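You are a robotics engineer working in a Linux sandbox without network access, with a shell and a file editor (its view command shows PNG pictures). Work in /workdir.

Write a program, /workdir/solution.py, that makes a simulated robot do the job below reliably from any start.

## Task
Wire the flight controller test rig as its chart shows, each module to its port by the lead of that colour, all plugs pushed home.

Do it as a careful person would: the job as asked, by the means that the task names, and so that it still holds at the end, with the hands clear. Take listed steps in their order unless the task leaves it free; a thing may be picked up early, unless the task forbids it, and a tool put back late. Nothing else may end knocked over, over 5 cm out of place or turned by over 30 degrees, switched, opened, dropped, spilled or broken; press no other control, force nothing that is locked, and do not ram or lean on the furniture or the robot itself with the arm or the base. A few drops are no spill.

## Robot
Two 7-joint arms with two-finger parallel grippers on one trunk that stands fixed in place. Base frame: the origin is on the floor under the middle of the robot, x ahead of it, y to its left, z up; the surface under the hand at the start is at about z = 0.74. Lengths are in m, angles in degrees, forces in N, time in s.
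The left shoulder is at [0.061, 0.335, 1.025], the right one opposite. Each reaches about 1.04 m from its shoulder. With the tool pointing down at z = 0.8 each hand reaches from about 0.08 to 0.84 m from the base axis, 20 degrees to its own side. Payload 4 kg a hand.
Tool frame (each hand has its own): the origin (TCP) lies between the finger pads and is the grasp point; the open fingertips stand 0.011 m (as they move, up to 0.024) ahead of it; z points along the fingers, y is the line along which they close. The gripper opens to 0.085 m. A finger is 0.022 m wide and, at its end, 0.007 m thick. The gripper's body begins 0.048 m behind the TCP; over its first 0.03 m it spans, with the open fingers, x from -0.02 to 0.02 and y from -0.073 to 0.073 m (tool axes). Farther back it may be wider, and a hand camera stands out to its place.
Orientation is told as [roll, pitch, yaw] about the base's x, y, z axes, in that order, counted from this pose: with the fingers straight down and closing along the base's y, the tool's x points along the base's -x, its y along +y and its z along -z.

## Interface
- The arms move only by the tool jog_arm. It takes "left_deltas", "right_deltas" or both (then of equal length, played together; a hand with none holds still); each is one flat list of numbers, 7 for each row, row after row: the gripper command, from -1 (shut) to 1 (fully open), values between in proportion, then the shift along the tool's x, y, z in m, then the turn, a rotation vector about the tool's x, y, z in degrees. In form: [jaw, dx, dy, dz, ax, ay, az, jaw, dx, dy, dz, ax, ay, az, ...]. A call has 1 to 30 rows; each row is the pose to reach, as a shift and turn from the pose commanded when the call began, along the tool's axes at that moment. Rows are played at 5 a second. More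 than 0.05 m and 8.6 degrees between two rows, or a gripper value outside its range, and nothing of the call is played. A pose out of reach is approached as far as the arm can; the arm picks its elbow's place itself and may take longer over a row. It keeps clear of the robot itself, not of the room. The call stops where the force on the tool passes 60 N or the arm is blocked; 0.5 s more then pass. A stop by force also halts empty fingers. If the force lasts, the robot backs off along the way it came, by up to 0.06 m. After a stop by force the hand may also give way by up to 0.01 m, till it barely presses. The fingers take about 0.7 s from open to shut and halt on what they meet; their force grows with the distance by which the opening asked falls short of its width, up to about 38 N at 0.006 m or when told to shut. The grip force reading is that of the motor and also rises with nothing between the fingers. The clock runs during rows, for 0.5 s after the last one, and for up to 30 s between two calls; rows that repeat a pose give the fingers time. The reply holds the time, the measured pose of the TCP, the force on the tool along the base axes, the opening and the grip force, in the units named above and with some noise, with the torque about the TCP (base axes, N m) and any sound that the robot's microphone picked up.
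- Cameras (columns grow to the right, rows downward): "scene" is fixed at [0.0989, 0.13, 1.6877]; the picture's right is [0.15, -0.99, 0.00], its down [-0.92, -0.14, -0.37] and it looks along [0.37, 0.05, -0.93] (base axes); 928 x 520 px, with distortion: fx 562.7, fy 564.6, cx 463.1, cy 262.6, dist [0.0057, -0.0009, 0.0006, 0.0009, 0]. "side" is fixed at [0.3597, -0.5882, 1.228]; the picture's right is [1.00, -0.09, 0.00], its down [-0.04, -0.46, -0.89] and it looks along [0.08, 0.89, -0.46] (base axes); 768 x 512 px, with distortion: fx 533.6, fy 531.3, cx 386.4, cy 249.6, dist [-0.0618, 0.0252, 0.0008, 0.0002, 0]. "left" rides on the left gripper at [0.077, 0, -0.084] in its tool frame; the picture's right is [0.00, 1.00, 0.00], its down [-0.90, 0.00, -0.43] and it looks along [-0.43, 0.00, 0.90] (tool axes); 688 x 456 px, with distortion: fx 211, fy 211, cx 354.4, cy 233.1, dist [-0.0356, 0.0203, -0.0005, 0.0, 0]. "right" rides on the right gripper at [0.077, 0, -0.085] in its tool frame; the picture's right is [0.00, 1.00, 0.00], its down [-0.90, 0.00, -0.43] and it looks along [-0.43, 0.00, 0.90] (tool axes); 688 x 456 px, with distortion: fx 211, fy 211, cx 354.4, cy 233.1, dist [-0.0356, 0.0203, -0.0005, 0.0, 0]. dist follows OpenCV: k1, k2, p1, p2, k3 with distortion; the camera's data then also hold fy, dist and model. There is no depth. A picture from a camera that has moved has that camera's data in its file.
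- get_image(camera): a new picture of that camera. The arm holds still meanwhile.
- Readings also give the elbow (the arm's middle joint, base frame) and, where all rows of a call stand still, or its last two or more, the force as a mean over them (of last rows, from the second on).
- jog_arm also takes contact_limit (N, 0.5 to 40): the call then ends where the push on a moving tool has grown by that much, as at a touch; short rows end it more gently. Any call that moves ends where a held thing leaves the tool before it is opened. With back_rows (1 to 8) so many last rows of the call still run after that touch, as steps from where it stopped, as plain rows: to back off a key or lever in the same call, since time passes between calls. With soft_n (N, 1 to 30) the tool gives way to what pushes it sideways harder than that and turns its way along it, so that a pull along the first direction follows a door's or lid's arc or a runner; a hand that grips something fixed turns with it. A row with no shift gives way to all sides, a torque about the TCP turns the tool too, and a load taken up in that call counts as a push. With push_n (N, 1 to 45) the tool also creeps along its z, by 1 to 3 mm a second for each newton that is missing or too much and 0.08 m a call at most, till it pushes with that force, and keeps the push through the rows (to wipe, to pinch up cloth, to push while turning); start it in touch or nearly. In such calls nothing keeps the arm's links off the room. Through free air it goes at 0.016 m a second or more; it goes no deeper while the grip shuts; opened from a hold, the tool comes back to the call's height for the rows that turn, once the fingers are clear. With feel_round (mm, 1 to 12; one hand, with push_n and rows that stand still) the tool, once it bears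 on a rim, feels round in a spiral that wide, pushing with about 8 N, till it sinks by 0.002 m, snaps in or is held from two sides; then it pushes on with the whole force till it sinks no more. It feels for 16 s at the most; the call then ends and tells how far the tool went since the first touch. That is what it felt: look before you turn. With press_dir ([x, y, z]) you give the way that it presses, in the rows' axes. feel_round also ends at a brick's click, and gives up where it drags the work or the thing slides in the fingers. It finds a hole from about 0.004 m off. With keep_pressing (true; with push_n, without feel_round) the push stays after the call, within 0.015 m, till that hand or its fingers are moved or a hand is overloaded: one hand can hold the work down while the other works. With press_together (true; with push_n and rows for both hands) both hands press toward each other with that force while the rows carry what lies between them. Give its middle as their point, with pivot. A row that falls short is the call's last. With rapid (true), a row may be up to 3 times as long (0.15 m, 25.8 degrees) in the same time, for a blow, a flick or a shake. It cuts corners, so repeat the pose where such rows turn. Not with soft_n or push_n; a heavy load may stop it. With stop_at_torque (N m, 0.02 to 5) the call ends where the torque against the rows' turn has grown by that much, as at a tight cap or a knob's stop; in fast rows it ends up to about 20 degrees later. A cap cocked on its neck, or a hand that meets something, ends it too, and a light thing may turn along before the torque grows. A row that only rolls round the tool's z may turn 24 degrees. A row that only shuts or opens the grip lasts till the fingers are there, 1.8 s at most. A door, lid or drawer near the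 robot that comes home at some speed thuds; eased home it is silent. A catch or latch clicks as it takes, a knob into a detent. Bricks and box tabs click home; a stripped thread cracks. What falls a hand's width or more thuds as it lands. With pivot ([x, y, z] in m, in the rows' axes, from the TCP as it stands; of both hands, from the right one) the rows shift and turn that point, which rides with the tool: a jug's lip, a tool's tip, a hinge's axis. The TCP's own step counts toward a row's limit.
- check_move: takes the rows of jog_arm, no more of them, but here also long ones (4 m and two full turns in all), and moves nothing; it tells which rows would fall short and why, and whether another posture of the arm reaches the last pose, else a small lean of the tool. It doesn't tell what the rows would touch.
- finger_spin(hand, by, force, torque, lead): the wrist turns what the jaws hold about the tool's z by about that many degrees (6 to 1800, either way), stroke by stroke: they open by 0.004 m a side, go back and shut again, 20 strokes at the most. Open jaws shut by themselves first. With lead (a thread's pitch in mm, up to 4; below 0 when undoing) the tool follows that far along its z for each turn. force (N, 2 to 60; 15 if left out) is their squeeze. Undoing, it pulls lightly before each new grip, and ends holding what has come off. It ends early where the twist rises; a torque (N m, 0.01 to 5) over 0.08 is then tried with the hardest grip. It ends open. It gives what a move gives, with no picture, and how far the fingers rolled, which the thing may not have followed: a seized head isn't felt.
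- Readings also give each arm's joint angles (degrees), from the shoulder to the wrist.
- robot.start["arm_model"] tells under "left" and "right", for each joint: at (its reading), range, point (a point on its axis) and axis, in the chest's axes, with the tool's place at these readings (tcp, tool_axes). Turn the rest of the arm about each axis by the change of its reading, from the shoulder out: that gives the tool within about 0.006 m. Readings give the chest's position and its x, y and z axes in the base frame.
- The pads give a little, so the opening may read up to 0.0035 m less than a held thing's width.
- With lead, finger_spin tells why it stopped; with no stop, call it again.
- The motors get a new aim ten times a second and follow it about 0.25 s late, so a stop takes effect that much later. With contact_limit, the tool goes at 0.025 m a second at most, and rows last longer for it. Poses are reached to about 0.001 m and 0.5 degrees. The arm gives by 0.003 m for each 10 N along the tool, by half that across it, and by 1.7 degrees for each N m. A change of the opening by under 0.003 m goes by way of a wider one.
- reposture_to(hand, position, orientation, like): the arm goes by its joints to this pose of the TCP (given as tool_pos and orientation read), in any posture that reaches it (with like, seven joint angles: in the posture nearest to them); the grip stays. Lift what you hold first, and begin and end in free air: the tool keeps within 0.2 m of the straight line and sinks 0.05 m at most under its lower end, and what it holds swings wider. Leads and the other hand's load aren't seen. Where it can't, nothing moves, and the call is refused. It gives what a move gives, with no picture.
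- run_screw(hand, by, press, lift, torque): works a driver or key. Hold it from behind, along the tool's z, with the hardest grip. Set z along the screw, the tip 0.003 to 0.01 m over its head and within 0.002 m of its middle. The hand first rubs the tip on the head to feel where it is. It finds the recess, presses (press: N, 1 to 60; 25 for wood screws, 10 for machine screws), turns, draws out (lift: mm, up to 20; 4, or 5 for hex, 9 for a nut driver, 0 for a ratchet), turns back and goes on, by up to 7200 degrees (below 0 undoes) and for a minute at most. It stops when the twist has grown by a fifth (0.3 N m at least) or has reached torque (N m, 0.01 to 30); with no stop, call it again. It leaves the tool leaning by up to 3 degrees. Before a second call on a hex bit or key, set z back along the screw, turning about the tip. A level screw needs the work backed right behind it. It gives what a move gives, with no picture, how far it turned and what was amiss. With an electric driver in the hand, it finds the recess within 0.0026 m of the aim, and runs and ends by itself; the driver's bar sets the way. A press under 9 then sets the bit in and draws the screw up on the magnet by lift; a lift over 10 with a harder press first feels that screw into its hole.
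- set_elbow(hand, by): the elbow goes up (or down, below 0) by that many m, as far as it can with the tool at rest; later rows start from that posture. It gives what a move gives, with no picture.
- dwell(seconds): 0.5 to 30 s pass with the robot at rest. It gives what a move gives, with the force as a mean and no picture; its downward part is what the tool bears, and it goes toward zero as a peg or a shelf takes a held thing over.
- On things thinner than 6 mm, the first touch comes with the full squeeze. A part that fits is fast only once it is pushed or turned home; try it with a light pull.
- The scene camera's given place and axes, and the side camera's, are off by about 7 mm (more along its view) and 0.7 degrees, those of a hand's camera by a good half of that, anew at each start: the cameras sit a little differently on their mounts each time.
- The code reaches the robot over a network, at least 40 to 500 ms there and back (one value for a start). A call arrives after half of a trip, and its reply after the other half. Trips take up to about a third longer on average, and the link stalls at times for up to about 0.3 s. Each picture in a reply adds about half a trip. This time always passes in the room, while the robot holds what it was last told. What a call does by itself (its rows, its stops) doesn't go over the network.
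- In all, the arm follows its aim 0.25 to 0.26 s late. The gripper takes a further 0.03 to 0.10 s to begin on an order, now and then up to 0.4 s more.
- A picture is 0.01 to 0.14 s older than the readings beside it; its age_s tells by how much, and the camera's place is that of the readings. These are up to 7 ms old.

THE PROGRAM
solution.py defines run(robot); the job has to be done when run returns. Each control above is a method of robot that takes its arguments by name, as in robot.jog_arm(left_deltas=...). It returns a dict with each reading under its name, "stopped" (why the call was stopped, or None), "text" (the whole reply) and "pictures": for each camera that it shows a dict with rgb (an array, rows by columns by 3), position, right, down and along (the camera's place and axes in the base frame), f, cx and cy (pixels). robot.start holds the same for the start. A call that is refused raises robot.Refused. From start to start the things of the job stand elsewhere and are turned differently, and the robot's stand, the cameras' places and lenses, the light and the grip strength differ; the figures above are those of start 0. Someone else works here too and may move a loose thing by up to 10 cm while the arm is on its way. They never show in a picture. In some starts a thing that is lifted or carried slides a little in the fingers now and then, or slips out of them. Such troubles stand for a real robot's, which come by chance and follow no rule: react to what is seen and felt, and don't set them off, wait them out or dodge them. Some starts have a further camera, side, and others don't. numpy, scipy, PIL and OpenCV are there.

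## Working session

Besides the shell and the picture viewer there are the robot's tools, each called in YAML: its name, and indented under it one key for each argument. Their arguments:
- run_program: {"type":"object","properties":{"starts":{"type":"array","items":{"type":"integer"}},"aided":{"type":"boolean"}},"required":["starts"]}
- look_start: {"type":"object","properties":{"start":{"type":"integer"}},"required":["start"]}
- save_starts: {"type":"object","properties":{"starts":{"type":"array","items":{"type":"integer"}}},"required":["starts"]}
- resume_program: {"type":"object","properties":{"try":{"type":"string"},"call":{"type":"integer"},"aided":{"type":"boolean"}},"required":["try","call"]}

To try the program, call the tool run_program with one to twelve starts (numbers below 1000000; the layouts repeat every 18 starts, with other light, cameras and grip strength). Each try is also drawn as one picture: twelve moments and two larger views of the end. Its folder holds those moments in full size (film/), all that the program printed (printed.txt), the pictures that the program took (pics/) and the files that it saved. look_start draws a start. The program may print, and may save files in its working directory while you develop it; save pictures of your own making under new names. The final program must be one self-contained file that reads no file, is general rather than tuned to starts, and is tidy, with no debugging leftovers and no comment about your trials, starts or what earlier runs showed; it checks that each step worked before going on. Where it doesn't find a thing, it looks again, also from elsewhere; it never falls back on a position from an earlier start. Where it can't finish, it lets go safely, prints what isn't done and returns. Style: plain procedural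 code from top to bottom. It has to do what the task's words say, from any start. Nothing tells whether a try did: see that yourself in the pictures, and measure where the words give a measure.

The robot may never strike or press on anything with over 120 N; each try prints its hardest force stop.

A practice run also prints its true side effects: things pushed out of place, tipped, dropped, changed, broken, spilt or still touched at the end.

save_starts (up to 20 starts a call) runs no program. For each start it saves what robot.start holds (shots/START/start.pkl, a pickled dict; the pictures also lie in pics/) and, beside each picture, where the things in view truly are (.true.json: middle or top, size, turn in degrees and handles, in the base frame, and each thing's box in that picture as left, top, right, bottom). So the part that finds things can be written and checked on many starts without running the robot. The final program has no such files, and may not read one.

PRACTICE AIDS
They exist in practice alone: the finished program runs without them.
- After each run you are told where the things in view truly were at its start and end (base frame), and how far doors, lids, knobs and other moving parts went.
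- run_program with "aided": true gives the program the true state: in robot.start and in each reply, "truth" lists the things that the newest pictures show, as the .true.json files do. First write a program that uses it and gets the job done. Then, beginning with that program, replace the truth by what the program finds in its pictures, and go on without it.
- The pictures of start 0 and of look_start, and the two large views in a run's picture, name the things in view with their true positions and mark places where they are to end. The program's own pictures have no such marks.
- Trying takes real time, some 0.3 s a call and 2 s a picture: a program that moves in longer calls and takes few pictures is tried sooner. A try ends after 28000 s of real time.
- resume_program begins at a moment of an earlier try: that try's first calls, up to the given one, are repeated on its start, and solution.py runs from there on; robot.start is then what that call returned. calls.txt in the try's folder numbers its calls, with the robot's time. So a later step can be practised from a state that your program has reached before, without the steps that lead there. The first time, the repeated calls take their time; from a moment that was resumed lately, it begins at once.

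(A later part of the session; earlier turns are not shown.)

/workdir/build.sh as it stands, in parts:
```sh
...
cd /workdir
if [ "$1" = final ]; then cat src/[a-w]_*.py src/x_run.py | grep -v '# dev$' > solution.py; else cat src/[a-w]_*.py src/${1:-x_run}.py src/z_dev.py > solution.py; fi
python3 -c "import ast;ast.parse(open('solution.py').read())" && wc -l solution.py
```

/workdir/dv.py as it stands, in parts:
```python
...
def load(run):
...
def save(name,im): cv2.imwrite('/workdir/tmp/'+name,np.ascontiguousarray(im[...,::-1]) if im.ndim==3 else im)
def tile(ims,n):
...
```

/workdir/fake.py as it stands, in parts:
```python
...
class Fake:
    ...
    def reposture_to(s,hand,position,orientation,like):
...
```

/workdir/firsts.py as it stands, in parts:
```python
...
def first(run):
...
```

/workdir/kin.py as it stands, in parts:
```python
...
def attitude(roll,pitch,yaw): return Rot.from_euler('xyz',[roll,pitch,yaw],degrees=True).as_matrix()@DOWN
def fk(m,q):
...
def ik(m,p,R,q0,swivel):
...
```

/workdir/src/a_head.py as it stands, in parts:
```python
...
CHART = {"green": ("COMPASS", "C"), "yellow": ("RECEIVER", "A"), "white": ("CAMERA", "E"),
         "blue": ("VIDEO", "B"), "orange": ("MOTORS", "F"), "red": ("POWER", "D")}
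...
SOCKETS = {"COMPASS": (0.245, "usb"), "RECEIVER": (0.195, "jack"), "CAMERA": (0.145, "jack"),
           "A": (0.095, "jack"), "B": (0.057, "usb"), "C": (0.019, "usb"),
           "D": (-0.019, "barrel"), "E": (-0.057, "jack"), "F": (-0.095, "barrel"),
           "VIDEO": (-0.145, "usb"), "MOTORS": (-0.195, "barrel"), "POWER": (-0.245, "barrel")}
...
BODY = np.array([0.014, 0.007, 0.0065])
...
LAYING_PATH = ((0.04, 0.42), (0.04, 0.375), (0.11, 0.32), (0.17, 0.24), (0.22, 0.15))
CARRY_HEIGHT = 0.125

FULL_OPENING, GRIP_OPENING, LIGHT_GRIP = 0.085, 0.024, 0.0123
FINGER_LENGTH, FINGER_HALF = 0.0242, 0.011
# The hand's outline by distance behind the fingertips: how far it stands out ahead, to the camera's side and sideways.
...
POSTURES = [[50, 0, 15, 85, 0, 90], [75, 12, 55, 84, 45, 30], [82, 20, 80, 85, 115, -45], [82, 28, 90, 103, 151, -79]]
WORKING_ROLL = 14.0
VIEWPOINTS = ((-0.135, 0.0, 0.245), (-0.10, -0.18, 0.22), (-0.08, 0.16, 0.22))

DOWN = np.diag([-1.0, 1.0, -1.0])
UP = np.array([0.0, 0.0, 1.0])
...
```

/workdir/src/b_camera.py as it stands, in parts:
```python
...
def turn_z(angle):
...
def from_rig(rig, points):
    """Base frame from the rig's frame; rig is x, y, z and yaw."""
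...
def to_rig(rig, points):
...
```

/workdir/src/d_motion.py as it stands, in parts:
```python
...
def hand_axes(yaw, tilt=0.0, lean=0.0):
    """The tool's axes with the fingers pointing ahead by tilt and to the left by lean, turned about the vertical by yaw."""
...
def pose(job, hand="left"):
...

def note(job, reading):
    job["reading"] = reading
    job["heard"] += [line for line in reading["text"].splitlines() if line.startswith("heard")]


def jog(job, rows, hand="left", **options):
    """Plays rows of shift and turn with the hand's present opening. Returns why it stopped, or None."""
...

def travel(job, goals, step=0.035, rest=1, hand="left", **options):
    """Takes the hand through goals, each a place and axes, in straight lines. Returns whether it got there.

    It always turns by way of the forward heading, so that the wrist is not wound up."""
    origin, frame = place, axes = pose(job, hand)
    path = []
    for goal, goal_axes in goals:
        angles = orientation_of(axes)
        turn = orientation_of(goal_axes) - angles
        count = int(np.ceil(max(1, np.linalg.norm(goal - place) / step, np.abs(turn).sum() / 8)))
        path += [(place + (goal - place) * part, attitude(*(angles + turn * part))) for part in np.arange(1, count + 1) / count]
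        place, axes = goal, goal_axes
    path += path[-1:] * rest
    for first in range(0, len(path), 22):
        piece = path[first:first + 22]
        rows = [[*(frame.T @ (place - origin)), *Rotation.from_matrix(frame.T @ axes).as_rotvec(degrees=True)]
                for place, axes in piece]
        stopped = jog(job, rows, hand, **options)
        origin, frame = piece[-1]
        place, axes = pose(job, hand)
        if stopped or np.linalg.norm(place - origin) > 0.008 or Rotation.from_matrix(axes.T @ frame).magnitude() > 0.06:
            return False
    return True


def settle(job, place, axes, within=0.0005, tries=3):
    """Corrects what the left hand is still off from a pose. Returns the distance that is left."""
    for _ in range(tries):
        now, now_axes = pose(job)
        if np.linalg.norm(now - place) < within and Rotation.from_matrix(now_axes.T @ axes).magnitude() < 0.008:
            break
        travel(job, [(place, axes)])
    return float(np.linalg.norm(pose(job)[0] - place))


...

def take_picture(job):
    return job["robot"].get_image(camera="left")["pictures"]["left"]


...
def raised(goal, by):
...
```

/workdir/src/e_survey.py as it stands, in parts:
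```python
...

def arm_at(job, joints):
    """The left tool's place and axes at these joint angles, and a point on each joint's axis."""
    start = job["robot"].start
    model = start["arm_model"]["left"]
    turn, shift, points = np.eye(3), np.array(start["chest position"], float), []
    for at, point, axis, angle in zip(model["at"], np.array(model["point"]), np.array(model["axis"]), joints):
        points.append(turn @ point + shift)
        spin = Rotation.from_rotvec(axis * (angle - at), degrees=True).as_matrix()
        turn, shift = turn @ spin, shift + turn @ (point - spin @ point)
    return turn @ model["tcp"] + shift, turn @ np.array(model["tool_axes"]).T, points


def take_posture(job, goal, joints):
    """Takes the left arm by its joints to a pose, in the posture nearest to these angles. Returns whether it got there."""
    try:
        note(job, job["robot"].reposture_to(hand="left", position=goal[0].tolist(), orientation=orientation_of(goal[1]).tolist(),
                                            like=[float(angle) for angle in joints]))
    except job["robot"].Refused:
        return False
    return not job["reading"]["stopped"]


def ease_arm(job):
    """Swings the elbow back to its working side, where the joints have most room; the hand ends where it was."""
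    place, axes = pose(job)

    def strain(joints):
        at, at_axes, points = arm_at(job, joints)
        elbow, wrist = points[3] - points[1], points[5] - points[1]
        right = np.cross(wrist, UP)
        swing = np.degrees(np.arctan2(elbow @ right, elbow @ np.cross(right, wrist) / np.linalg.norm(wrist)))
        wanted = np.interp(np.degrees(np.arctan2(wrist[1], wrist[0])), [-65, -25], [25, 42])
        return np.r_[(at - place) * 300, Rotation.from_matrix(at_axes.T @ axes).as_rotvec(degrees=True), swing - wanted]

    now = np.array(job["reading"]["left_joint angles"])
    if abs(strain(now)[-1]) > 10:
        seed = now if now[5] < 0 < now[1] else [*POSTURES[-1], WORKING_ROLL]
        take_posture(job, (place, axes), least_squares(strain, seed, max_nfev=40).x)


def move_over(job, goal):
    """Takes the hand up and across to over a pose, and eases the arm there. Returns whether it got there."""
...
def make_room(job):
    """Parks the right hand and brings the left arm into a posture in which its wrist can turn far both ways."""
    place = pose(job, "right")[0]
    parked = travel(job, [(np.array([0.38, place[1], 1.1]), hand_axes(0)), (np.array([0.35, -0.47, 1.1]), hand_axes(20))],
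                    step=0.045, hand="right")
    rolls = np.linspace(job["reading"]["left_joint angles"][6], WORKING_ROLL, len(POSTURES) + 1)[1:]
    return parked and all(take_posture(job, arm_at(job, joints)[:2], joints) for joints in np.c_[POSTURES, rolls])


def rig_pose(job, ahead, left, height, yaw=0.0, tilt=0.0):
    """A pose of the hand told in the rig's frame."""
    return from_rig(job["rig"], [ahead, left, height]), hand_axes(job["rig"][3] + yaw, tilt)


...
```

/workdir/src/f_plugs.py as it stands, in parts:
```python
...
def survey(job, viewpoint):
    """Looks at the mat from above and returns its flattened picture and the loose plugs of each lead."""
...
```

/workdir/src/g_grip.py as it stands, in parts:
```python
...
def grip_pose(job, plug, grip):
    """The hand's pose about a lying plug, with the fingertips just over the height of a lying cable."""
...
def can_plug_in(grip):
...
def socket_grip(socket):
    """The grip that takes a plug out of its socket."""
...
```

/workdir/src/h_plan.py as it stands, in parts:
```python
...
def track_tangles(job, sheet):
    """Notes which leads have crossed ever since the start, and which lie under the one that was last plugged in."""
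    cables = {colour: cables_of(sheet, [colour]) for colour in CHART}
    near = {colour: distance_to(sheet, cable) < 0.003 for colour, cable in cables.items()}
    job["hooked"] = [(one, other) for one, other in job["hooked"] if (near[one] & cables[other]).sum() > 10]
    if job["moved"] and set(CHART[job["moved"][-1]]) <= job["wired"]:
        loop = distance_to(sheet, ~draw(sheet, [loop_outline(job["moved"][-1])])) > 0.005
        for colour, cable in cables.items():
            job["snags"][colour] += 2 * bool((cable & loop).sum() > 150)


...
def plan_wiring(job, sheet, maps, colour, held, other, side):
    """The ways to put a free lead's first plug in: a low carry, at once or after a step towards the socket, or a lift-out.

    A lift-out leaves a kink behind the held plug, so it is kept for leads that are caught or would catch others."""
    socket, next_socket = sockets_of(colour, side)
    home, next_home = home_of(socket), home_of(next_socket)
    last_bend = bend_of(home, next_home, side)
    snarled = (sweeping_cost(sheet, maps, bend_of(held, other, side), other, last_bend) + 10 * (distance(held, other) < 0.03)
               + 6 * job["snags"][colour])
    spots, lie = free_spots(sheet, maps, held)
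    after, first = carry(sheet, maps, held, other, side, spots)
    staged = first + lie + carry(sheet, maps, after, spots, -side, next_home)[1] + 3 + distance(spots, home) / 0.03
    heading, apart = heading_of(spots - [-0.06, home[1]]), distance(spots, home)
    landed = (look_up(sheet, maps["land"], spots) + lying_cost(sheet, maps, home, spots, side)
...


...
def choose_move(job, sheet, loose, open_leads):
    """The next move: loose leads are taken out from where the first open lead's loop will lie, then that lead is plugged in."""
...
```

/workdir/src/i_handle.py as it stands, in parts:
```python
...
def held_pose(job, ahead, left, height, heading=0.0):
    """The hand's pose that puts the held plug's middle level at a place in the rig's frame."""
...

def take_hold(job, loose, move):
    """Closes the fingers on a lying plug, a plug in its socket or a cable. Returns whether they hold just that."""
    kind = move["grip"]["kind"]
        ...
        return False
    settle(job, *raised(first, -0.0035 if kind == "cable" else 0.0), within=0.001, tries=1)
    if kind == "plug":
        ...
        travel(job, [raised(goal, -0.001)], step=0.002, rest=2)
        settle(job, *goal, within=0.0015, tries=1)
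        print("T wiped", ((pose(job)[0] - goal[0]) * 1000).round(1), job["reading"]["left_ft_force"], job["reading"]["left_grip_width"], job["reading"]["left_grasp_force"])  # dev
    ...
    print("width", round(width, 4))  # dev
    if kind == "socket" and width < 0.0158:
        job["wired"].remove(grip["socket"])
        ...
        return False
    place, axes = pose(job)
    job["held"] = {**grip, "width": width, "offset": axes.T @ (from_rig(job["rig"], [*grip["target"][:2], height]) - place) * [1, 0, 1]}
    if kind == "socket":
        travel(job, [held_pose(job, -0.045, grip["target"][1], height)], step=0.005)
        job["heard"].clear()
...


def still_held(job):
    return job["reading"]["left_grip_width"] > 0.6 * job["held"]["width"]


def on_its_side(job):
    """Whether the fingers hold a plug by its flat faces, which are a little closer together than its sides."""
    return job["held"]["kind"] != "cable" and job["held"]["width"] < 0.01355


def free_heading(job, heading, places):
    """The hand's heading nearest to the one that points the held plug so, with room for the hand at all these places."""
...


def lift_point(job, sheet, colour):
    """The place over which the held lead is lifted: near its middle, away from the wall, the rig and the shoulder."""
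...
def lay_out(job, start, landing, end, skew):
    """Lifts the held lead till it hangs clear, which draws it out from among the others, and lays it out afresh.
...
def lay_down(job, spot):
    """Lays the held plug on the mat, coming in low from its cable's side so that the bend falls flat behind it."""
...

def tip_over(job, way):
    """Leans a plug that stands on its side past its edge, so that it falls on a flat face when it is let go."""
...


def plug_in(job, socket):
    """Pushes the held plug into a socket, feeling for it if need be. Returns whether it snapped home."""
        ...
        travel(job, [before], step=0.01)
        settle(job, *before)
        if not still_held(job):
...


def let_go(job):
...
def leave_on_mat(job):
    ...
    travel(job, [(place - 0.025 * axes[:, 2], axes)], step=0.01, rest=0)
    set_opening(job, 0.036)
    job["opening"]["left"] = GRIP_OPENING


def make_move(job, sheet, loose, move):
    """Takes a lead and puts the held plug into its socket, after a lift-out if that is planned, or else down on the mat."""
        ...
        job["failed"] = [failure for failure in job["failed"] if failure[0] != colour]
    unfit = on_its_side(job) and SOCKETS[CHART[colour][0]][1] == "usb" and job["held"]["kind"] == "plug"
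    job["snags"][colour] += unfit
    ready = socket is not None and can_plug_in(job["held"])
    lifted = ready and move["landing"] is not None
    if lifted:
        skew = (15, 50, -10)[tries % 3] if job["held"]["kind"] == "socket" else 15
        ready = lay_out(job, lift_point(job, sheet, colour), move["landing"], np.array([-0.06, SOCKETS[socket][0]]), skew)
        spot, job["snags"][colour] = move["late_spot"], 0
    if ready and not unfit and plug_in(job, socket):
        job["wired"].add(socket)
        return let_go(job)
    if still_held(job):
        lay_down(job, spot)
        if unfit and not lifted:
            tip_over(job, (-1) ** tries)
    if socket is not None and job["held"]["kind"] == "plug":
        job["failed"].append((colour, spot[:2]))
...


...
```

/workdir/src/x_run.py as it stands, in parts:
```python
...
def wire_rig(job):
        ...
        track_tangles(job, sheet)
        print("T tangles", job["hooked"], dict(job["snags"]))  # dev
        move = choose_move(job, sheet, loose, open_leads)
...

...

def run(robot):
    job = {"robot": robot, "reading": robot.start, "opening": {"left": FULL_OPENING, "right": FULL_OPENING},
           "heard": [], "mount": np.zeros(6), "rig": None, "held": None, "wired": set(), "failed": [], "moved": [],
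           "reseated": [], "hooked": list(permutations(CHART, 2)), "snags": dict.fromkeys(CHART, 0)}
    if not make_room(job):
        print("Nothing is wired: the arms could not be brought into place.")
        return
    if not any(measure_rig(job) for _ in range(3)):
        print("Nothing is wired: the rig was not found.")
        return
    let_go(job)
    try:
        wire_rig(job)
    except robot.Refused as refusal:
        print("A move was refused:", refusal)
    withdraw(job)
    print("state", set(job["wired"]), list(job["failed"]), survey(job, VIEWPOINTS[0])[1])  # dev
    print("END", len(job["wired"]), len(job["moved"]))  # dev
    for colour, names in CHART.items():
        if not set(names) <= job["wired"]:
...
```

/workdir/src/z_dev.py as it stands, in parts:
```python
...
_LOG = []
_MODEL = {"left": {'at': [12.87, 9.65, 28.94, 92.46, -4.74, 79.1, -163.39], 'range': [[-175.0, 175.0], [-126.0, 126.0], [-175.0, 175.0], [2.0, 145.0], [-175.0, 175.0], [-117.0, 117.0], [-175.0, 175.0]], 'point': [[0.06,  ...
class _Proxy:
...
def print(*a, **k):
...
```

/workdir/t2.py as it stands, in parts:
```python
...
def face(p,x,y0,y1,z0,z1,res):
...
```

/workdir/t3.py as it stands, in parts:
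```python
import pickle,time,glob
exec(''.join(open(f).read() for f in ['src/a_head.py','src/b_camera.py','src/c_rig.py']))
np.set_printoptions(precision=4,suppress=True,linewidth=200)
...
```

View /workdir/tmp/m.png

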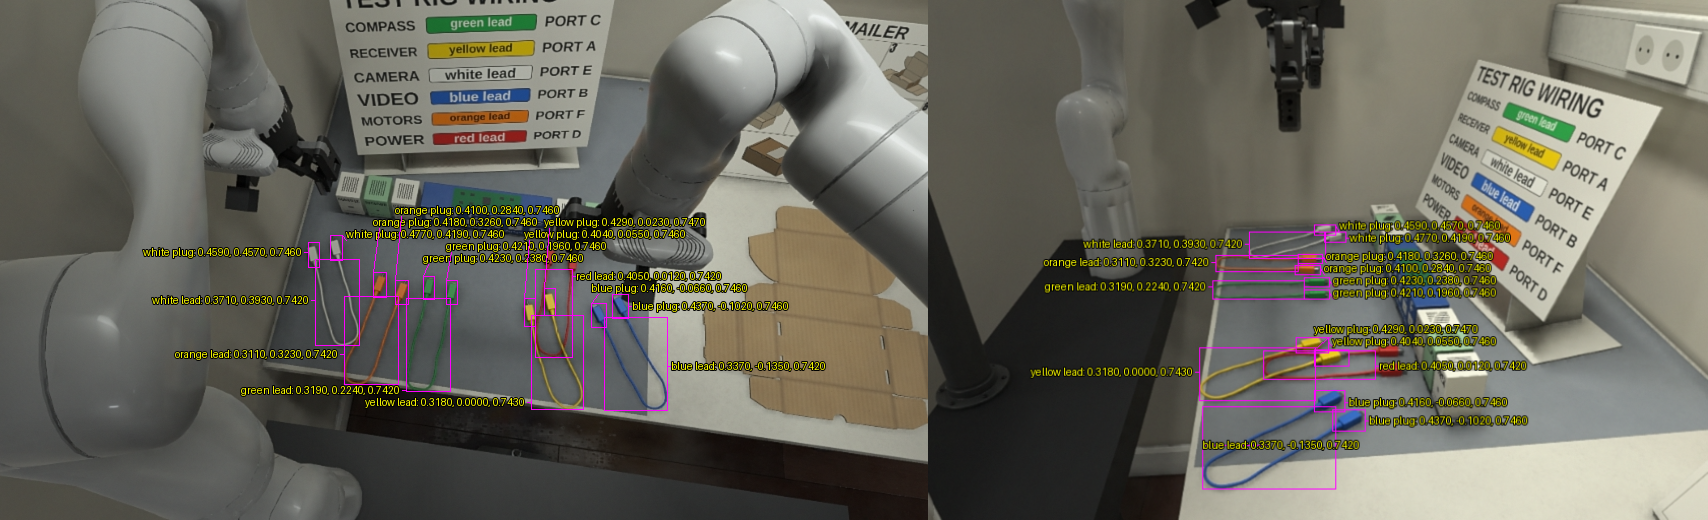

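```bash
cd /workdir && cat > t43.py <<'E'
from kin import *
import os
np.set_printoptions(precision=0,suppress=True,linewidth=200)
seen={}
for r in sorted(os.listdir('runs')):
    if r[:3] in('017','018'):
        L=pickle.load(open(f'runs/{r}/log.pkl','rb')); e=[e for n,name,kw,e in L if name=='jog_arm'][0]
        seen[r[9:]]=np.round(e['right_joint angles']).astype(int).tolist()
print(seen)
d=pickle.load(open('shots/0/start.pkl','rb')); m=d['arm_model']['right']; print(m['range'])
for sw in (-30,-55):
  for x,y,z in ((0.38,-0.2,0.97),(0.38,0,0.88),(0.53,0,0.88),(0.38,0.28,0.88),(0.53,0.28,0.88)):
    out=[]
    for q0 in ([0,40,0,90,0,60,0],[0,40,0,90,90,60,0],[0,40,0,90,-90,60,0],[-60,50,-90,90,60,90,90]):
        q,e=ik(m,[x,y,z],attitude(90,0,0),q0,sw)
        if e<1 and not any(abs(q-o).max()<2 for o in out): out.append(q)
    print(sw,x,y,z,*out,fk(m,out[0])[2][3]*1000 if out else '')
E
python3 t43.py
```

```text
{'37': [-77, 51, -120, 94, 45, 110, 164], '38': [-82, 44, -114, 94, 41, 104, 171], '39': [-78, 50, -120, 94, 45, 110, 164], '41': [-81, 46, -116, 94, 42, 106, 170], '44': [-80, 49, -119, 94, 44, 108, 166], '46': [-78, 51, -121, 94, 45, 110, 164], '48': [-82, 45, -115, 94, 41, 105, 171], '49': [-78, 49, -119, 94, 45, 109, 166], '50': [-77, 51, -120, 94, 45, 110, 164], '51': [-83, 44, -114, 94, 40, 103, 172], '52': [-81, 47, -117, 94, 43, 107, 169], '53': [91, -42, 64, 96, 38, 102, 175], '54': [-79, 49, -119, 94, 44, 108, 166], '56': [-80, 48, -118, 94, 43, 107, 168], '57': [-79, 49, -119, 94, 44, 108, 166], '58': [-77, 51, -121, 94, 45, 111, 164], '59': [-78, 50, -120, 94, 45, 110, 164], '60': [-80, 48, -118, 94, 44, 108, 167], '61': [-77, 51, -121, 94, 45, 111, 163], '63': [91, -41, 65, 96, 37, 101, 175], '64': [-78, 51, -121, 95, 45, 111, 163], '65': [-79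, 48, -118, 94, 44, 108, 167], '68': [-79, 48, -118, 94, 44, 108, 167], '70': [-79, 48, -118, 94, 44, 107, 167]}
[[-175.0, 175.0], [-126.0, 126.0], [-175.0, 175.0], [2.0, 145.0], [-175.0, 175.0], [-117.0, 117.0], [-175.0, 175.0]]
-30 0.38 -0.2 0.97 [ -53.   59.  -34.  121.  -50.   70. -111.] [123. -59. 146. 122. 133. -70.  69.] [ 270. -623. 1242.]
-30 0.38 0 0.88 [-18.  73. -27. 124. -87.  63. -77.] [159. -73. 154. 126.  96. -62. 103.] [ 441. -459. 1150.]
-30 0.53 0 0.88 [ -16.   73.  -29.   97.  -76.   65. -107.] [ 444. -447. 1149.]
-30 0.38 0.28 0.88 [  24.   72.  -29.  103. -124.   63.  -81.] [-160.  -72.  151.  104.   59.  -64.   99.] [ 429. -175. 1155.]
-30 0.53 0.28 0.88 [  17.   77.  -29.   77. -102.   55. -108.] [ 17.  77. -29.  77.  78. -55.  72.] [ 452. -214. 1123.]
-55 0.38 -0.2 0.97 [ -67.   73.  -57.  120.  -34.   53. -131.] [110. -73. 123. 123. 148. -53.  49.] [-67.  73. -57. 120. 146. -53.  49.] [ 211. -701. 1154.]
-55 0.38 0 0.88 [-32.  85. -47. 124. -80.  38. -80.] [144. -85. 134. 126. 103. -38.  99.] [-32.  85. -47. 124. 101. -38.  99.] [ 410. -560. 1068.]
-55 0.53 0 0.88 [ -28.   84.  -51.   96.  -57.   46. -117.] [ 425. -533. 1075.]
-55 0.38 0.28 0.88 [  11.   84.  -50.  102. -120.   45.  -66.] [-172.  -83.  130.  105.   62.  -45.  114.] [ 471. -257. 1077.]
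-55 0.53 0.28 0.88 [   8.   86.  -52.   77.  -85.   38. -106.] [  8.  86. -52.  76.  95. -38.  73.] [ 477. -282. 1059.]
```

```bash
cd /workdir && python3 - <<'E'
from kin import *
np.set_printoptions(precision=2,suppress=True,linewidth=200)
m=pickle.load(open('shots/0/start.pkl','rb'))['arm_model']['right']
for s in range(18):
    e=pickle.load(open(f'shots/{s}/start.pkl','rb')); print(s,e['right_tool_pos'],e['right_orientation'],e['right_joint angles'],e['left_tool_pos'])
np.set_printoptions(precision=0,suppress=True,linewidth=200)
for sw in (0,-20,-35):
  for yaw in (20,90,135):
    q,e=ik(m,[0.35,-0.47,1.1],attitude(0,0,yaw),[-40,25,-30,90,10,85,100],sw); print(sw,yaw,q,round(e,1),fk(m,q)[2][3]*1000)
E
```

```text
0 [0.376, -0.0052, 1.1005] [0.0, -0.1, 0.1] [46.8, 19.2, 1.8, 73.0, -0.6, 87.7, 135.0] [0.4306, 0.4015, 1.0696]
1 [0.4521, 0.0842, 1.0665] [0.1, -0.1, 0.0] [46.9, 37.5, 1.2, 49.4, -0.8, 93.1, 134.0] [0.336, 0.4269, 1.1084]
2 [0.3755, -0.0228, 1.0453] [0.0, -0.1, 0.0] [42.2, 18.6, -2.7, 84.1, 0.9, 77.2, 135.1] [0.4176, 0.414, 1.117]
3 [0.3759, 0.0145, 1.0332] [0.0, 0.0, 0.0] [47.3, 22.5, 0.0, 80.5, 0.0, 77.0, 132.7] [0.3874, 0.4935, 1.122]
4 [0.376, -0.0139, 1.1182] [0.0, 0.0, 0.0] [44.9, 18.3, 0.1, 71.0, -0.1, 90.6, 135.2] [0.2536, 0.2778, 1.0222]
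5 [0.3712, 0.0594, 1.0861] [0.0, 0.0, 0.0] [54.7, 25.9, 6.1, 65.5, -2.7, 88.7, 130.8] [0.3229, 0.4813, 1.0772]
6 [0.4956, -0.52, 1.0218] [0.0, 0.0, 0.0] [4.7, 27.9, 45.8, 81.6, -20.0, 78.8, -138.4] [0.3301, 0.3201, 1.0235]
7 [0.3727, -0.0487, 1.1001] [0.1, 0.0, 0.0] [42.9, 14.7, 1.5, 79.4, -0.4, 85.9, 138.6] [0.4166, 0.4156, 1.1219]
8 [0.3754, -0.0243, 1.1173] [0.0, 0.0, 0.0] [44.3, 17.2, 0.6, 72.7, -0.2, 90.0, 136.3] [0.4407, 0.3746, 1.1009]
9 [0.3759, 0.0157, 1.0627] [0.0, 0.0, 0.0] [50.5, 21.8, 4.8, 76.1, -1.8, 82.2, 134.1] [0.3314, 0.3188, 1.0337]
10 [0.3714, 0.061, 1.0825] [0.1, 0.0, 0.0] [52.2, 26.1, 1.7, 65.8, -0.8, 88.0, 129.3] [0.2568, 0.3816, 1.0413]
11 [0.3753, -0.0253, 1.0657] [0.0, 0.0, 0.0] [40.5, 17.9, -4.6, 81.4, 1.4, 80.8, 134.8] [0.3112, 0.3389, 1.0857]
12 [0.3749, 0.0301, 1.0832] [0.0, 0.0, 0.0] [51.7, 22.9, 4.9, 70.6, -1.9, 86.5, 132.9] [0.4511, 0.483, 1.1179]
13 [0.3746, 0.0335, 1.0377] [0.0, 0.0, 0.0] [51.8, 24.1, 4.4, 77.2, -1.8, 78.8, 132.6] [0.3333, 0.3168, 1.0404]
14 [0.3697, 0.0706, 0.9921] [0.0, 0.0, 0.0] [52.7, 29.1, 0.9, 77.6, -0.4, 73.2, 128.2] [0.4051, 0.4789, 1.1223]
15 [0.3752, -0.025, 1.0507] [0.0, 0.0, 0.0] [40.3, 18.3, -5.0, 83.6, 1.6, 78.2, 134.6] [0.4872, 0.3953, 1.0973]
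16 [0.3718, 0.0583, 1.0159] [0.0, 0.0, 0.0] [50.7, 27.2, -0.6, 76.4, 0.3, 76.4, 128.7] [0.3741, 0.5032, 1.0415]
17 [0.3759, -0.0157, 1.0285] [0.1, 0.0, 0.0] [42.8, 19.8, -2.7, 85.5, 0.9, 74.6, 134.5] [0.2941, 0.3536, 1.0243]
0 20 [ -25.    1.    1.   95.   -0.   83. -134.] 0.0 [  66. -339. 1446.]
0 90 [-25.   1.   1.  95.  -0.  83. -64.] 0.0 [  66. -339. 1446.]
0 135 [-25.   1.   1.  95.  -0.  83. -19.] 0.0 [  66. -339. 1446.]
-20 20 [ -95.   14.  -84.   94.   14.   85. -150.] 0.0 [  40. -422. 1435.]
-20 90 [-95.  14. -84.  94.  14.  85. -80.] 0.0 [  40. -422. 1435.]
-20 135 [-95.  14. -84.  94.  14.  85. -35.] 0.0 [  40. -422. 1435.]
-35 20 [ -94.   23.  -95.   94.   23.   89. -162.] 0.0 [  36. -487. 1415.]
-35 90 [-94.  23. -95.  94.  23.  89. -92.] 0.0 [  36. -487. 1415.]
-35 135 [-94.  23. -95.  94.  23.  89. -47.] 0.0 [  36. -487. 1415.]
```

```bash
cd /workdir && python3 - <<'E'
import pickle,re
def sub(path,a,b):
    s=open(path).read(); assert s.count(a)==1,(path,a,s.count(a)); open(path,'w').write(s.replace(a,b))
def cut(path,a,b,new=''):
    s=open(path).read(); i=s.index(a); j=s.index(b,i); open(path,'w').write(s[:i]+new+s[j:])
# model for resumed runs
m=pickle.load(open('shots/0/start.pkl','rb'))['arm_model']
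s=open('src/z_dev.py').read(); s=re.sub(r'_MODEL = .*',lambda _:'_MODEL = '+repr({k:m[k] for k in('left','right')}),s); open('src/z_dev.py','w').write(s)
sub('src/a_head.py','WORKING_ROLL = 14.0\n','''WORKING_ROLL = 14.0
# The right arm's joint angles out of the way, and with its fingers pointing to the left, ready to help.
RIGHT_PARKED, RIGHT_READY = [-25, 12, 0, 85, 0, 83, 70], [-53, 59, -34, 121, -50, 70, 69]
''')
sub('src/a_head.py','CARRY_HEIGHT = 0.125\n','CARRY_HEIGHT, HANDOVER_HEIGHT = 0.125, 0.15\n')
sub('src/a_head.py','FINGER_LENGTH, FINGER_HALF','''# The openings at which the fingers close on a plug: by its flat faces, by its sides, or from corner to corner.
ON_FACES, ON_SIDES, ON_CORNERS = (0.012, 0.01355), (0.01355, 0.0158), (0.0178, 0.0198)
FINGER_LENGTH, FINGER_HALF''')
# motion
sub('src/d_motion.py','def travel(job, goals, step=0.035, rest=1, hand="left", **options):\n    """Takes the hand through','def travel(job, goals, step=0.035, rest=1, **options):\n    """Takes the left hand through')
sub('src/d_motion.py','place, axes = pose(job, hand)\n    path','place, axes = pose(job)\n    path')
sub('src/d_motion.py','''        rows = [[*(frame.T @ (place - origin)), *Rotation.from_matrix(frame.T @ axes).as_rotvec(degrees=True)]
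                for place, axes in piece]
        stopped = jog(job, rows, hand, **options)
        origin, frame = piece[-1]
        place, axes = pose(job, hand)
        if stopped or np.linalg.norm(place - origin) > 0.008 or Rotation.from_matrix(axes.T @ frame).magnitude() > 0.06:
            return False
    return True
''','''        if jog(job, [row_between(start, goal) for goal in piece], **options) or not is_near(pose(job), piece[-1], 0.008, 3.5):
            return False
        start = piece[-1]
    return True


def move_right(job, goal, step=0.025, **options):
    """Takes the right hand to a pose by the shortest way. Returns whether it got there."""
    row = row_between(pose(job, "right"), goal)
    count = int(np.ceil(max(1, np.linalg.norm(row[:3]) / step, np.linalg.norm(row[3:]) / 8)))
    stopped = jog(job, [row * min(number / count, 1) for number in range(1, count + 3)], "right", **options)
    return not stopped and is_near(pose(job, "right"), goal, 0.004, 3.5)
''')
sub('src/d_motion.py','origin, frame = place, axes = pose(job)','start = place, axes = pose(job)')
sub('src/d_motion.py','def note(job, reading):','''def row_between(start, goal):
    """The shift and turn from one pose to another, along the axes of the first."""
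    return np.r_[start[1].T @ (goal[0] - start[0]), Rotation.from_matrix(start[1].T @ goal[1]).as_rotvec(degrees=True)]


def is_near(one, other, shift, turn):
    row = row_between(one, other)
    return np.linalg.norm(row[:3]) < shift and np.linalg.norm(row[3:]) < turn


def note(job, reading):''')
cut('src/d_motion.py','def settle(','def take_picture','''def settle(job, goal, within=0.0005, tries=3):
    """Corrects what the left hand is still off from a pose."""
    for _ in range(tries):
        if not is_near(pose(job), goal, within, 0.46):
            travel(job, [goal])


def set_opening(job, opening, hand="left"):
    """Opens or shuts a hand where it stands and returns the width reached."""
    job["opening"][hand] = opening
    jog(job, [np.zeros(6)], hand)
    return job["reading"][hand + "_grip_width"]


''')
# getting ready
sub('src/e_survey.py','def arm_at(job, joints):\n    """The left tool\'s','def arm_at(job, joints, hand="left"):\n    """A tool\'s')
sub('src/e_survey.py','["arm_model"]["left"]','["arm_model"][hand]')
sub('src/e_survey.py','def take_posture(job, goal, joints):\n    """Takes the left arm','def take_posture(job, goal, joints, hand="left"):\n    """Takes an arm')
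sub('src/e_survey.py','reposture_to(hand="left",','reposture_to(hand=hand,')
sub('src/e_survey.py','def ease_arm(job):','''def take_joints(job, joints, hand="left"):
    return take_posture(job, arm_at(job, joints, hand)[:2], joints, hand)


def ease_arm(job):''')
cut('src/e_survey.py','    place = pose(job, "right")[0]','\n\ndef rig_pose','''    rolls = np.linspace(job["reading"]["left_joint angles"][6], WORKING_ROLL, len(POSTURES) + 1)[1:]
    return take_joints(job, RIGHT_PARKED, "right") and all(take_joints(job, joints) for joints in np.c_[POSTURES, rolls])
''')
# handling
s=open('src/i_handle.py').read()
s=s.replace('settle(job, *raised(first, -0.0035 if kind == "cable" else 0.0),','settle(job, raised(first, -0.0035 if kind == "cable" else 0.0),').replace('settle(job, *goal,','settle(job, goal,').replace('settle(job, *before)','settle(job, before)')
open('src/i_handle.py','w').write(s)
cut('src/i_handle.py','    if kind == "socket" and width < 0.0158:','    if kind == "socket":\n        travel','''    if kind == "socket" and width < ON_SIDES[1]:
        job["wired"].remove(grip["socket"])
    if not (within(width, (0.001, 0.006)) if kind == "cable" else within(width, ON_FACES, ON_SIDES, ON_CORNERS)):
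        set_opening(job, GRIP_OPENING)
        return False
    note_held(job, grip, height)
''')
sub('src/i_handle.py','def take_hold(job, loose, move):','''def within(value, *ranges):
    return any(low <= value < high for low, high in ranges)


def note_held(job, grip, height):
    """Notes where in the closed fingers the target of a grip lies."""
    place, axes = pose(job)
    offset = axes.T @ (from_rig(job["rig"], [*grip["target"][:2], height]) - place) * [1, 0, 1]
    job["held"] = {**grip, "width": job["reading"]["left_grip_width"], "offset": offset}


def take_hold(job, loose, move):''')
cut('src/i_handle.py','def still_held','def free_heading','''def still_held(job):
    return job["reading"]["left_grip_width"] > max(0.6 * job["held"]["width"], 0.001)


def fits(job, socket):
    """Whether the held plug is rolled so that it can enter a socket: a USB plug flat, a round one on any face."""
    return within(job["held"]["width"], *([ON_SIDES] if SOCKETS[socket][1] == "usb" else [ON_FACES, ON_SIDES]))


''')
cut('src/i_handle.py','def tip_over','def plug_in','''def roll_over(job, socket):
    """Has the right hand take the held plug by its nose and roll it flat between the left fingers. Returns whether it fits now."""
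    place = (-0.12, np.clip(SOCKETS[socket][0], -0.145, 0.05), HANDOVER_HEIGHT)
    grip = {**socket_grip(socket), "kind": "plug", "target": np.array([*place[:2], -90.0, 0.0])}
    offered = held_pose(job, *place, -90)
    axes = hand_axes(job["rig"][3] + 180, lean=-90)
    nose = from_rig(job["rig"], place) - (FINGER_LENGTH + job["held"]["along"] + FINGER_HALF + 0.002) * axes[:, 2]

    def at_nose(roll, back=0.0):
        return nose - back * axes[:, 2], axes @ turn_z(roll)

    if not (move_over(job, offered) and still_held(job) and take_joints(job, RIGHT_READY, "right")):
        return False
    settle(job, offered)
    set_opening(job, WIDE_OPENING, "right")
    roll = 45 if within(job["held"]["width"], ON_CORNERS) else 0
    if (move_right(job, at_nose(roll, 0.1)) and move_right(job, at_nose(roll, 0.025))
            and move_right(job, at_nose(roll), 0.004, contact_limit=6) and set_opening(job, 0.0, "right") > 0.003):
        print("nose", job["reading"]["right_grip_width"], job["reading"]["right_ft_force"])  # dev
        for roll in (90, 0):
            set_opening(job, WIDE_OPENING)
            settle(job, raised(grip_pose(job, grip["target"], grip), HANDOVER_HEIGHT - BODY[2]))
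            take_picture(job)  # dev
            move_right(job, at_nose(roll))
            move_right(job, at_nose(roll))
            take_picture(job)  # dev
            set_opening(job, 0.0)
            note_held(job, grip, HANDOVER_HEIGHT)
            print("rolled", roll, job["held"]["width"], job["reading"]["left_ft_force"])  # dev
            if fits(job, socket) or not still_held(job):
                break
    set_opening(job, WIDE_OPENING, "right")
    move_right(job, at_nose(roll, 0.08))
    move_right(job, arm_at(job, RIGHT_READY, "right")[:2])
    take_joints(job, RIGHT_PARKED, "right")
    return still_held(job) and fits(job, socket)


''')
cut('src/i_handle.py','    unfit = on_its_side(job)','    if socket is not None and job["held"]["kind"] == "plug":','''    ready = socket is not None and can_plug_in(job["held"])
    if ready and move["landing"] is not None:
        skew = (15, 50, -10)[tries % 3] if job["held"]["kind"] == "socket" else 15
        ready = lay_out(job, lift_point(job, sheet, colour), move["landing"], np.array([-0.06, SOCKETS[socket][0]]), skew)
        spot = move["late_spot"]
        job["pinned"].discard(colour)
    if ready and (fits(job, socket) or roll_over(job, socket)) and plug_in(job, socket):
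        job["wired"].add(socket)
        return let_go(job)
    if still_held(job):
        lay_down(job, spot)
''')
sub('src/i_handle.py','set_opening(job, 0.036)','set_opening(job, WIDE_OPENING)')
sub('src/a_head.py','FULL_OPENING, GRIP_OPENING, LIGHT_GRIP = 0.085, 0.024, 0.0123','FULL_OPENING, WIDE_OPENING, GRIP_OPENING, LIGHT_GRIP = 0.085, 0.036, 0.024, 0.0123')
sub('src/h_plan.py','''        for colour, cable in cables.items():
            job["snags"][colour] += 2 * bool((cable & loop).sum() > 150)
''','''        job["pinned"] |= {colour for colour, cable in cables.items() if (cable & loop).sum() > 150}
''')
sub('src/h_plan.py','+ 6 * job["snags"][colour])','+ 15 * (colour in job["pinned"]))')
sub('src/x_run.py','"snags": dict.fromkeys(CHART, 0)}','"pinned": set()}')
sub('src/x_run.py','dict(job["snags"])','dict.fromkeys(job["pinned"], 1)')
open('src/x_test.py','w').write('''

def run(robot):
    job = {"robot": robot, "reading": robot.start, "opening": {"left": GRIP_OPENING, "right": FULL_OPENING},
           "heard": [], "mount": np.array([-0.0048, 0.0026, -0.001, -0.0037, -0.003, 0.0005]), "rig": np.array([0.5973, 0.1547, 0.7409, -0.051]),
           "held": None, "wired": set(SOCKETS) - {"B", "VIDEO"}, "failed": [], "moved": [], "reseated": [], "hooked": [], "pinned": set()}
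    print("rig", job["rig"], "mount", job["mount"])
    print("T park", take_joints(job, RIGHT_PARKED, "right"))
    for _ in range(4):
        if len(job["wired"]) == 12: break
        sheet, loose = survey(job, VIEWPOINTS[0])
        print("state", set(job["wired"]), list(job["failed"]), loose)
        move = choose_move(job, sheet, loose, ["blue"])
        print("move", move)
        job["moved"].append(move["colour"])
        make_move(job, sheet, loose, move)
    print("state", set(job["wired"]), list(job["failed"]), survey(job, VIEWPOINTS[0])[1])
    print("END", len(job["wired"]), len(job["moved"]))
''')
E
./build.sh x_test; grep -n "within" src/d_motion.py; python3 - <<'E'
from kin import *
np.set_printoptions(precision=0,suppress=True,linewidth=200)
m=pickle.load(open('shots/0/start.pkl','rb'))['arm_model']['right']
a,b=np.array([-25, 12, 0, 85, 0, 83, 70]), np.array([-53, 59, -34, 121, -50, 70, 69])
for t in np.linspace(0,1,6):
    p,R,pts=fk(m,a+(b-a)*t); print(p*1000,R[:,2]*100,R[:,0]*100,pts[3]*1000,pts[5]*1000)
E
```

```text
1255 solution.py
67:def settle(job, goal, within=0.0005, tries=3):
70:        if not is_near(pose(job), goal, within, 0.46):
93:def within_reach(goal):
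108:    return within_reach(raised(goal, max(0.0, TABLE_Z + height - goal[0][2])))
[ 423. -498. 1089.] [  -0.   -0. -100.] [71. 71. -0.] [ 137. -372. 1436.] [ 423. -498. 1398.]
[ 418. -430.  999.] [-13.  29. -95.] [74. 67. 11.] [ 189. -412. 1417.] [ 457. -520. 1292.]
[ 400. -357.  943.] [-20.  57. -80.] [81. 55. 19.] [ 230. -461. 1387.] [ 463. -534. 1189.]
[ 383. -288.  924.] [-21.  80. -56.] [90. 38. 21.] [ 257. -514. 1348.] [ 448. -535. 1098.]
[ 373. -232.  937.] [-14.  95. -28.] [97. 19. 15.] [ 271. -569. 1300.] [ 418. -525. 1025.]
[ 375. -197.  973.] [ -2. 100.   0.] [100.   2.   1.] [ 271. -620. 1245.] [ 380. -506.  973.]
```

resume_program:
  try: "018_start56"
  call: 355

```text
start 56: the program ran to its end; ended at 951 s after 92 calls; force stops 0; side effects: none; picture: runs/019_start56/film.png
truly, at the start (base frame, m): green lead middle [0.411, 0.146, 0.742]; green plug middle [0.496, 0.211, 0.746], turned -63.0 degrees; green plug middle [0.511, 0.172, 0.746], turned -65.0 degrees; yellow lead middle [0.347, 0.032, 0.743]; yellow plug middle [0.455, 0.036, 0.746], turned -99.0 degrees; yellow plug middle [0.449, -0.006, 0.747], turned -99.0 degrees; white lead middle [0.44, 0.426, 0.742]; white plug middle [0.541, 0.464, 0.746], turned -81.0 degrees; white plug middle [0.548, 0.423, 0.746], turned -81.0 degrees; blue lead middle [0.443, -0.005, 0.742]; blue plug middle [0.547, 0.008, 0.746], turned -95.0 degrees; blue plug middle [0.544, -0.034, 0.746], turned -95.0 degrees; orange lead middle [0.366, 0.295, 0.742]; orange plug middle [0.469, 0.321, 0.746], turned -87.0 degrees; orange plug middle [0.471, 0.279, 0.746], turned -87.0 degrees; red lead middle [0.399, 0.071, 0.744]
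truly, at the end (base frame, m): green lead middle [0.5, 0.287, 0.757]; green plug middle [0.583, 0.4, 0.776], turned -89.0 degrees; green plug middle [0.583, 0.174, 0.776], turned -91.0 degrees; yellow lead middle [0.464, 0.226, 0.751]; yellow plug middle [0.434, 0.35, 0.746], turned 4.0 degrees; yellow plug middle [0.586, 0.25, 0.776], turned -90.0 degrees; white lead middle [0.494, 0.193, 0.76]; white plug middle [0.586, 0.3, 0.776], turned -159.0 degrees; white plug middle [0.586, 0.098, 0.776], turned -90.0 degrees; blue lead middle [0.469, -0.001, 0.757]; blue plug middle [0.524, 0.075, 0.754], turned -44.0 degrees; blue plug middle [0.583, 0.01, 0.776], turned -90.0 degrees; orange lead middle [0.485, 0.009, 0.754]; orange plug middle [0.584, 0.06, 0.776], turned -90.0 degrees; orange plug middle [0.584, -0.04, 0.776], turned -90.0 degrees; red lead middle [0.501, 0.022, 0.756]
[92] END 11 4
real time 306
```

```bash
cd /workdir && python3 lg.py 019_start56; python3 - <<'E'
from dv import *
L,pics,rig,mount=load('019_start56')
for n,name,kw,e in L:
    if name!='print' and 10<=n<=45 and 'left_tool_pos' in e and not e.get('pictures'):
        h='right' if 'right_deltas' in kw or kw.get('hand')=='right' else 'left'
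        print(n,name[:4],h[0],(to_rig(rig,e[h+'_tool_pos'])*1000).round(1),e[h+'_orientation'],e[h+'_ft_force'],e['left_grip_width'],e['right_grip_width'],np.round(e[h+'_joint angles']).astype(int) if h=='right' else '',(e['stopped'] or '')[:70])
print([p['n'] for p in pics])
save('m.png',tile([p['rgb'] for p in pics][:6],3))
E
```

```text
## 019_start56
 T park True
3 MISS b0 B-cable(184,-240,-73)>(145,-250,22) c20 w2.3
19 B(135,-197,114)>(75,0,42) c12
40 B(104,-272,-60)>VIDEO
58 B(77,-5,90)>B m0.08 g[0,-4,7,0,2.4] gap4.8 NOSNAP NOSNAP
92  END 11 4
10 jog_ l [-186.2 -266.4  122.7] [-0.2, -0.2, 22.1] [-0.8, -0.6, -0.8] 0.0019 0.0851  
11 repo l [-186.  -266.3  122.6] [-0.4, -0.1, 22.3] [0.9, -0.5, -1.1] 0.0019 0.0851  
12 jog_ l [-144.7 -249.6   52.1] [0.0, -0.2, 22.2] [0.1, -0.6, 0.0] 0.0019 0.0851  
13 jog_ l [-144.9 -250.1   26.4] [0.3, 0.2, 22.2] [0.5, -0.5, 0.9] 0.0019 0.0851  
14 jog_ l [-144.9 -250.1   26.4] [0.3, 0.2, 22.2] [-0.5, 0.2, -0.2] 0.024 0.0851  
15 jog_ l [-145.2 -250.    52.4] [0.3, 0.2, 22.2] [0.3, -0.3, 1.1] 0.024 0.0851  
16 jog_ l [-145.1 -250.    52.1] [0.3, 0.2, 22.2] [-0.8, -0.4, -0.3] 0.0359 0.0851  
17 jog_ l [-134.2   -0.3  244.8] [-0.1, -0.3, -0.1] [1.0, -0.7, 1.4] 0.024 0.0851  
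18 repo l [-134.4   -0.8  244.5] [-0.1, -0.4, -0.1] [0.0, 0.5, 0.8] 0.024 0.0851  
20 jog_ l [-130.8 -205.5  124.4] [0.0, -7.2, 114.1] [1.0, -0.6, 0.4] 0.024 0.0851  
21 repo l [-130.6 -205.5  125.1] [0.1, -7.5, 114.3] [0.0, -0.8, 1.4] 0.024 0.0851  
22 jog_ l [-131.4 -206.4   83.1] [0.0, -6.8, 113.8] [-0.2, -0.6, 0.0] 0.024 0.0851  
24 jog_ l [-131.7 -201.5   64.8] [0.0, -6.8, 111.8] [-0.1, -0.1, -0.6] 0.024 0.0851  
25 jog_ l [-130.6 -201.1   33.3] [-0.1, -6.8, 111.8] [2.3, 0.1, 1.0] 0.0244 0.0851  
26 jog_ l [-132.3 -202.3   33. ] [0.1, -7.6, 111.7] [0.9, -0.2, 0.5] 0.024 0.0851  
27 jog_ l [-131.9 -202.4   33.5] [0.1, -7.5, 111.8] [-0.1, -0.2, 0.3] 0.0145 0.0851  
28 jog_ l [-132.3 -202.3   31. ] [0.0, -6.7, 111.7] [-1.4, -0.7, 3.8] 0.0139 0.0851  
29 jog_ l [-132.  -202.1   29.6] [-0.2, -6.8, 111.6] [-1.1, -2.1, 4.8] 0.0139 0.0851  
30 jog_ l [-131.9 -201.2   28.9] [-0.3, -6.9, 111.4] [-1.5, -1.1, 2.9] 0.0139 0.0851  
31 jog_ l [-113.2  -33.4  122.3] [0.2, -6.8, 42.1] [0.2, -0.5, -0.9] 0.0139 0.0851  
32 repo l [-113.6  -33.4  122.3] [0.5, -6.9, 42.3] [0.7, -0.4, 0.3] 0.0139 0.0851  
33 jog_ l [-79.   -5.5  54.6] [-0.2, -6.8, 41.9] [0.6, -0.4, 0.4] 0.0139 0.0851  
34 jog_ l [-79.   -3.   29.4] [0.1, -7.2, 41.8] [-0.5, 0.8, -0.4] 0.0139 0.0851  
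35 jog_ l [-79.   -3.1  29.5] [0.1, -7.2, 41.8] [0.5, -0.4, 0.6] 0.024 0.0851  
36 jog_ l [-81.7  -5.6  54.4] [0.1, -7.2, 41.8] [-1.3, 0.1, 0.3] 0.024 0.0851  
37 jog_ l [-81.6  -5.3  54.1] [0.1, -7.2, 41.8] [0.2, 0.4, 0.5] 0.0361 0.0851  
38 jog_ l [-135.6    0.8  244.4] [-0.1, -0.2, 0.1] [-1.3, -0.1, -0.2] 0.024 0.0851  
39 repo l [-136.1    0.9  244.1] [-0.2, -0.2, 0.2] [-0.3, 0.2, -0.2] 0.024 0.0851  
41 jog_ l [-108.5 -266.1  123.4] [0.1, -7.0, -60.0] [-0.5, 0.2, 0.2] 0.024 0.0851  
42 jog_ l [-106.3 -267.2   84.5] [0.0, -6.9, -60.4] [-0.3, -0.7, -0.2] 0.024 0.0851  
44 jog_ l [-107.8 -266.6   64.5] [0.1, -6.9, -59.9] [-0.6, -0.4, -0.3] 0.024 0.0851  
45 jog_ l [-107.7 -266.4   34. ] [0.1, -6.9, -59.9] [0.3, -0.1, -0.8] 0.024 0.0851  
[3, 19, 23, 40, 43, 58, 62, 81, 92]
```

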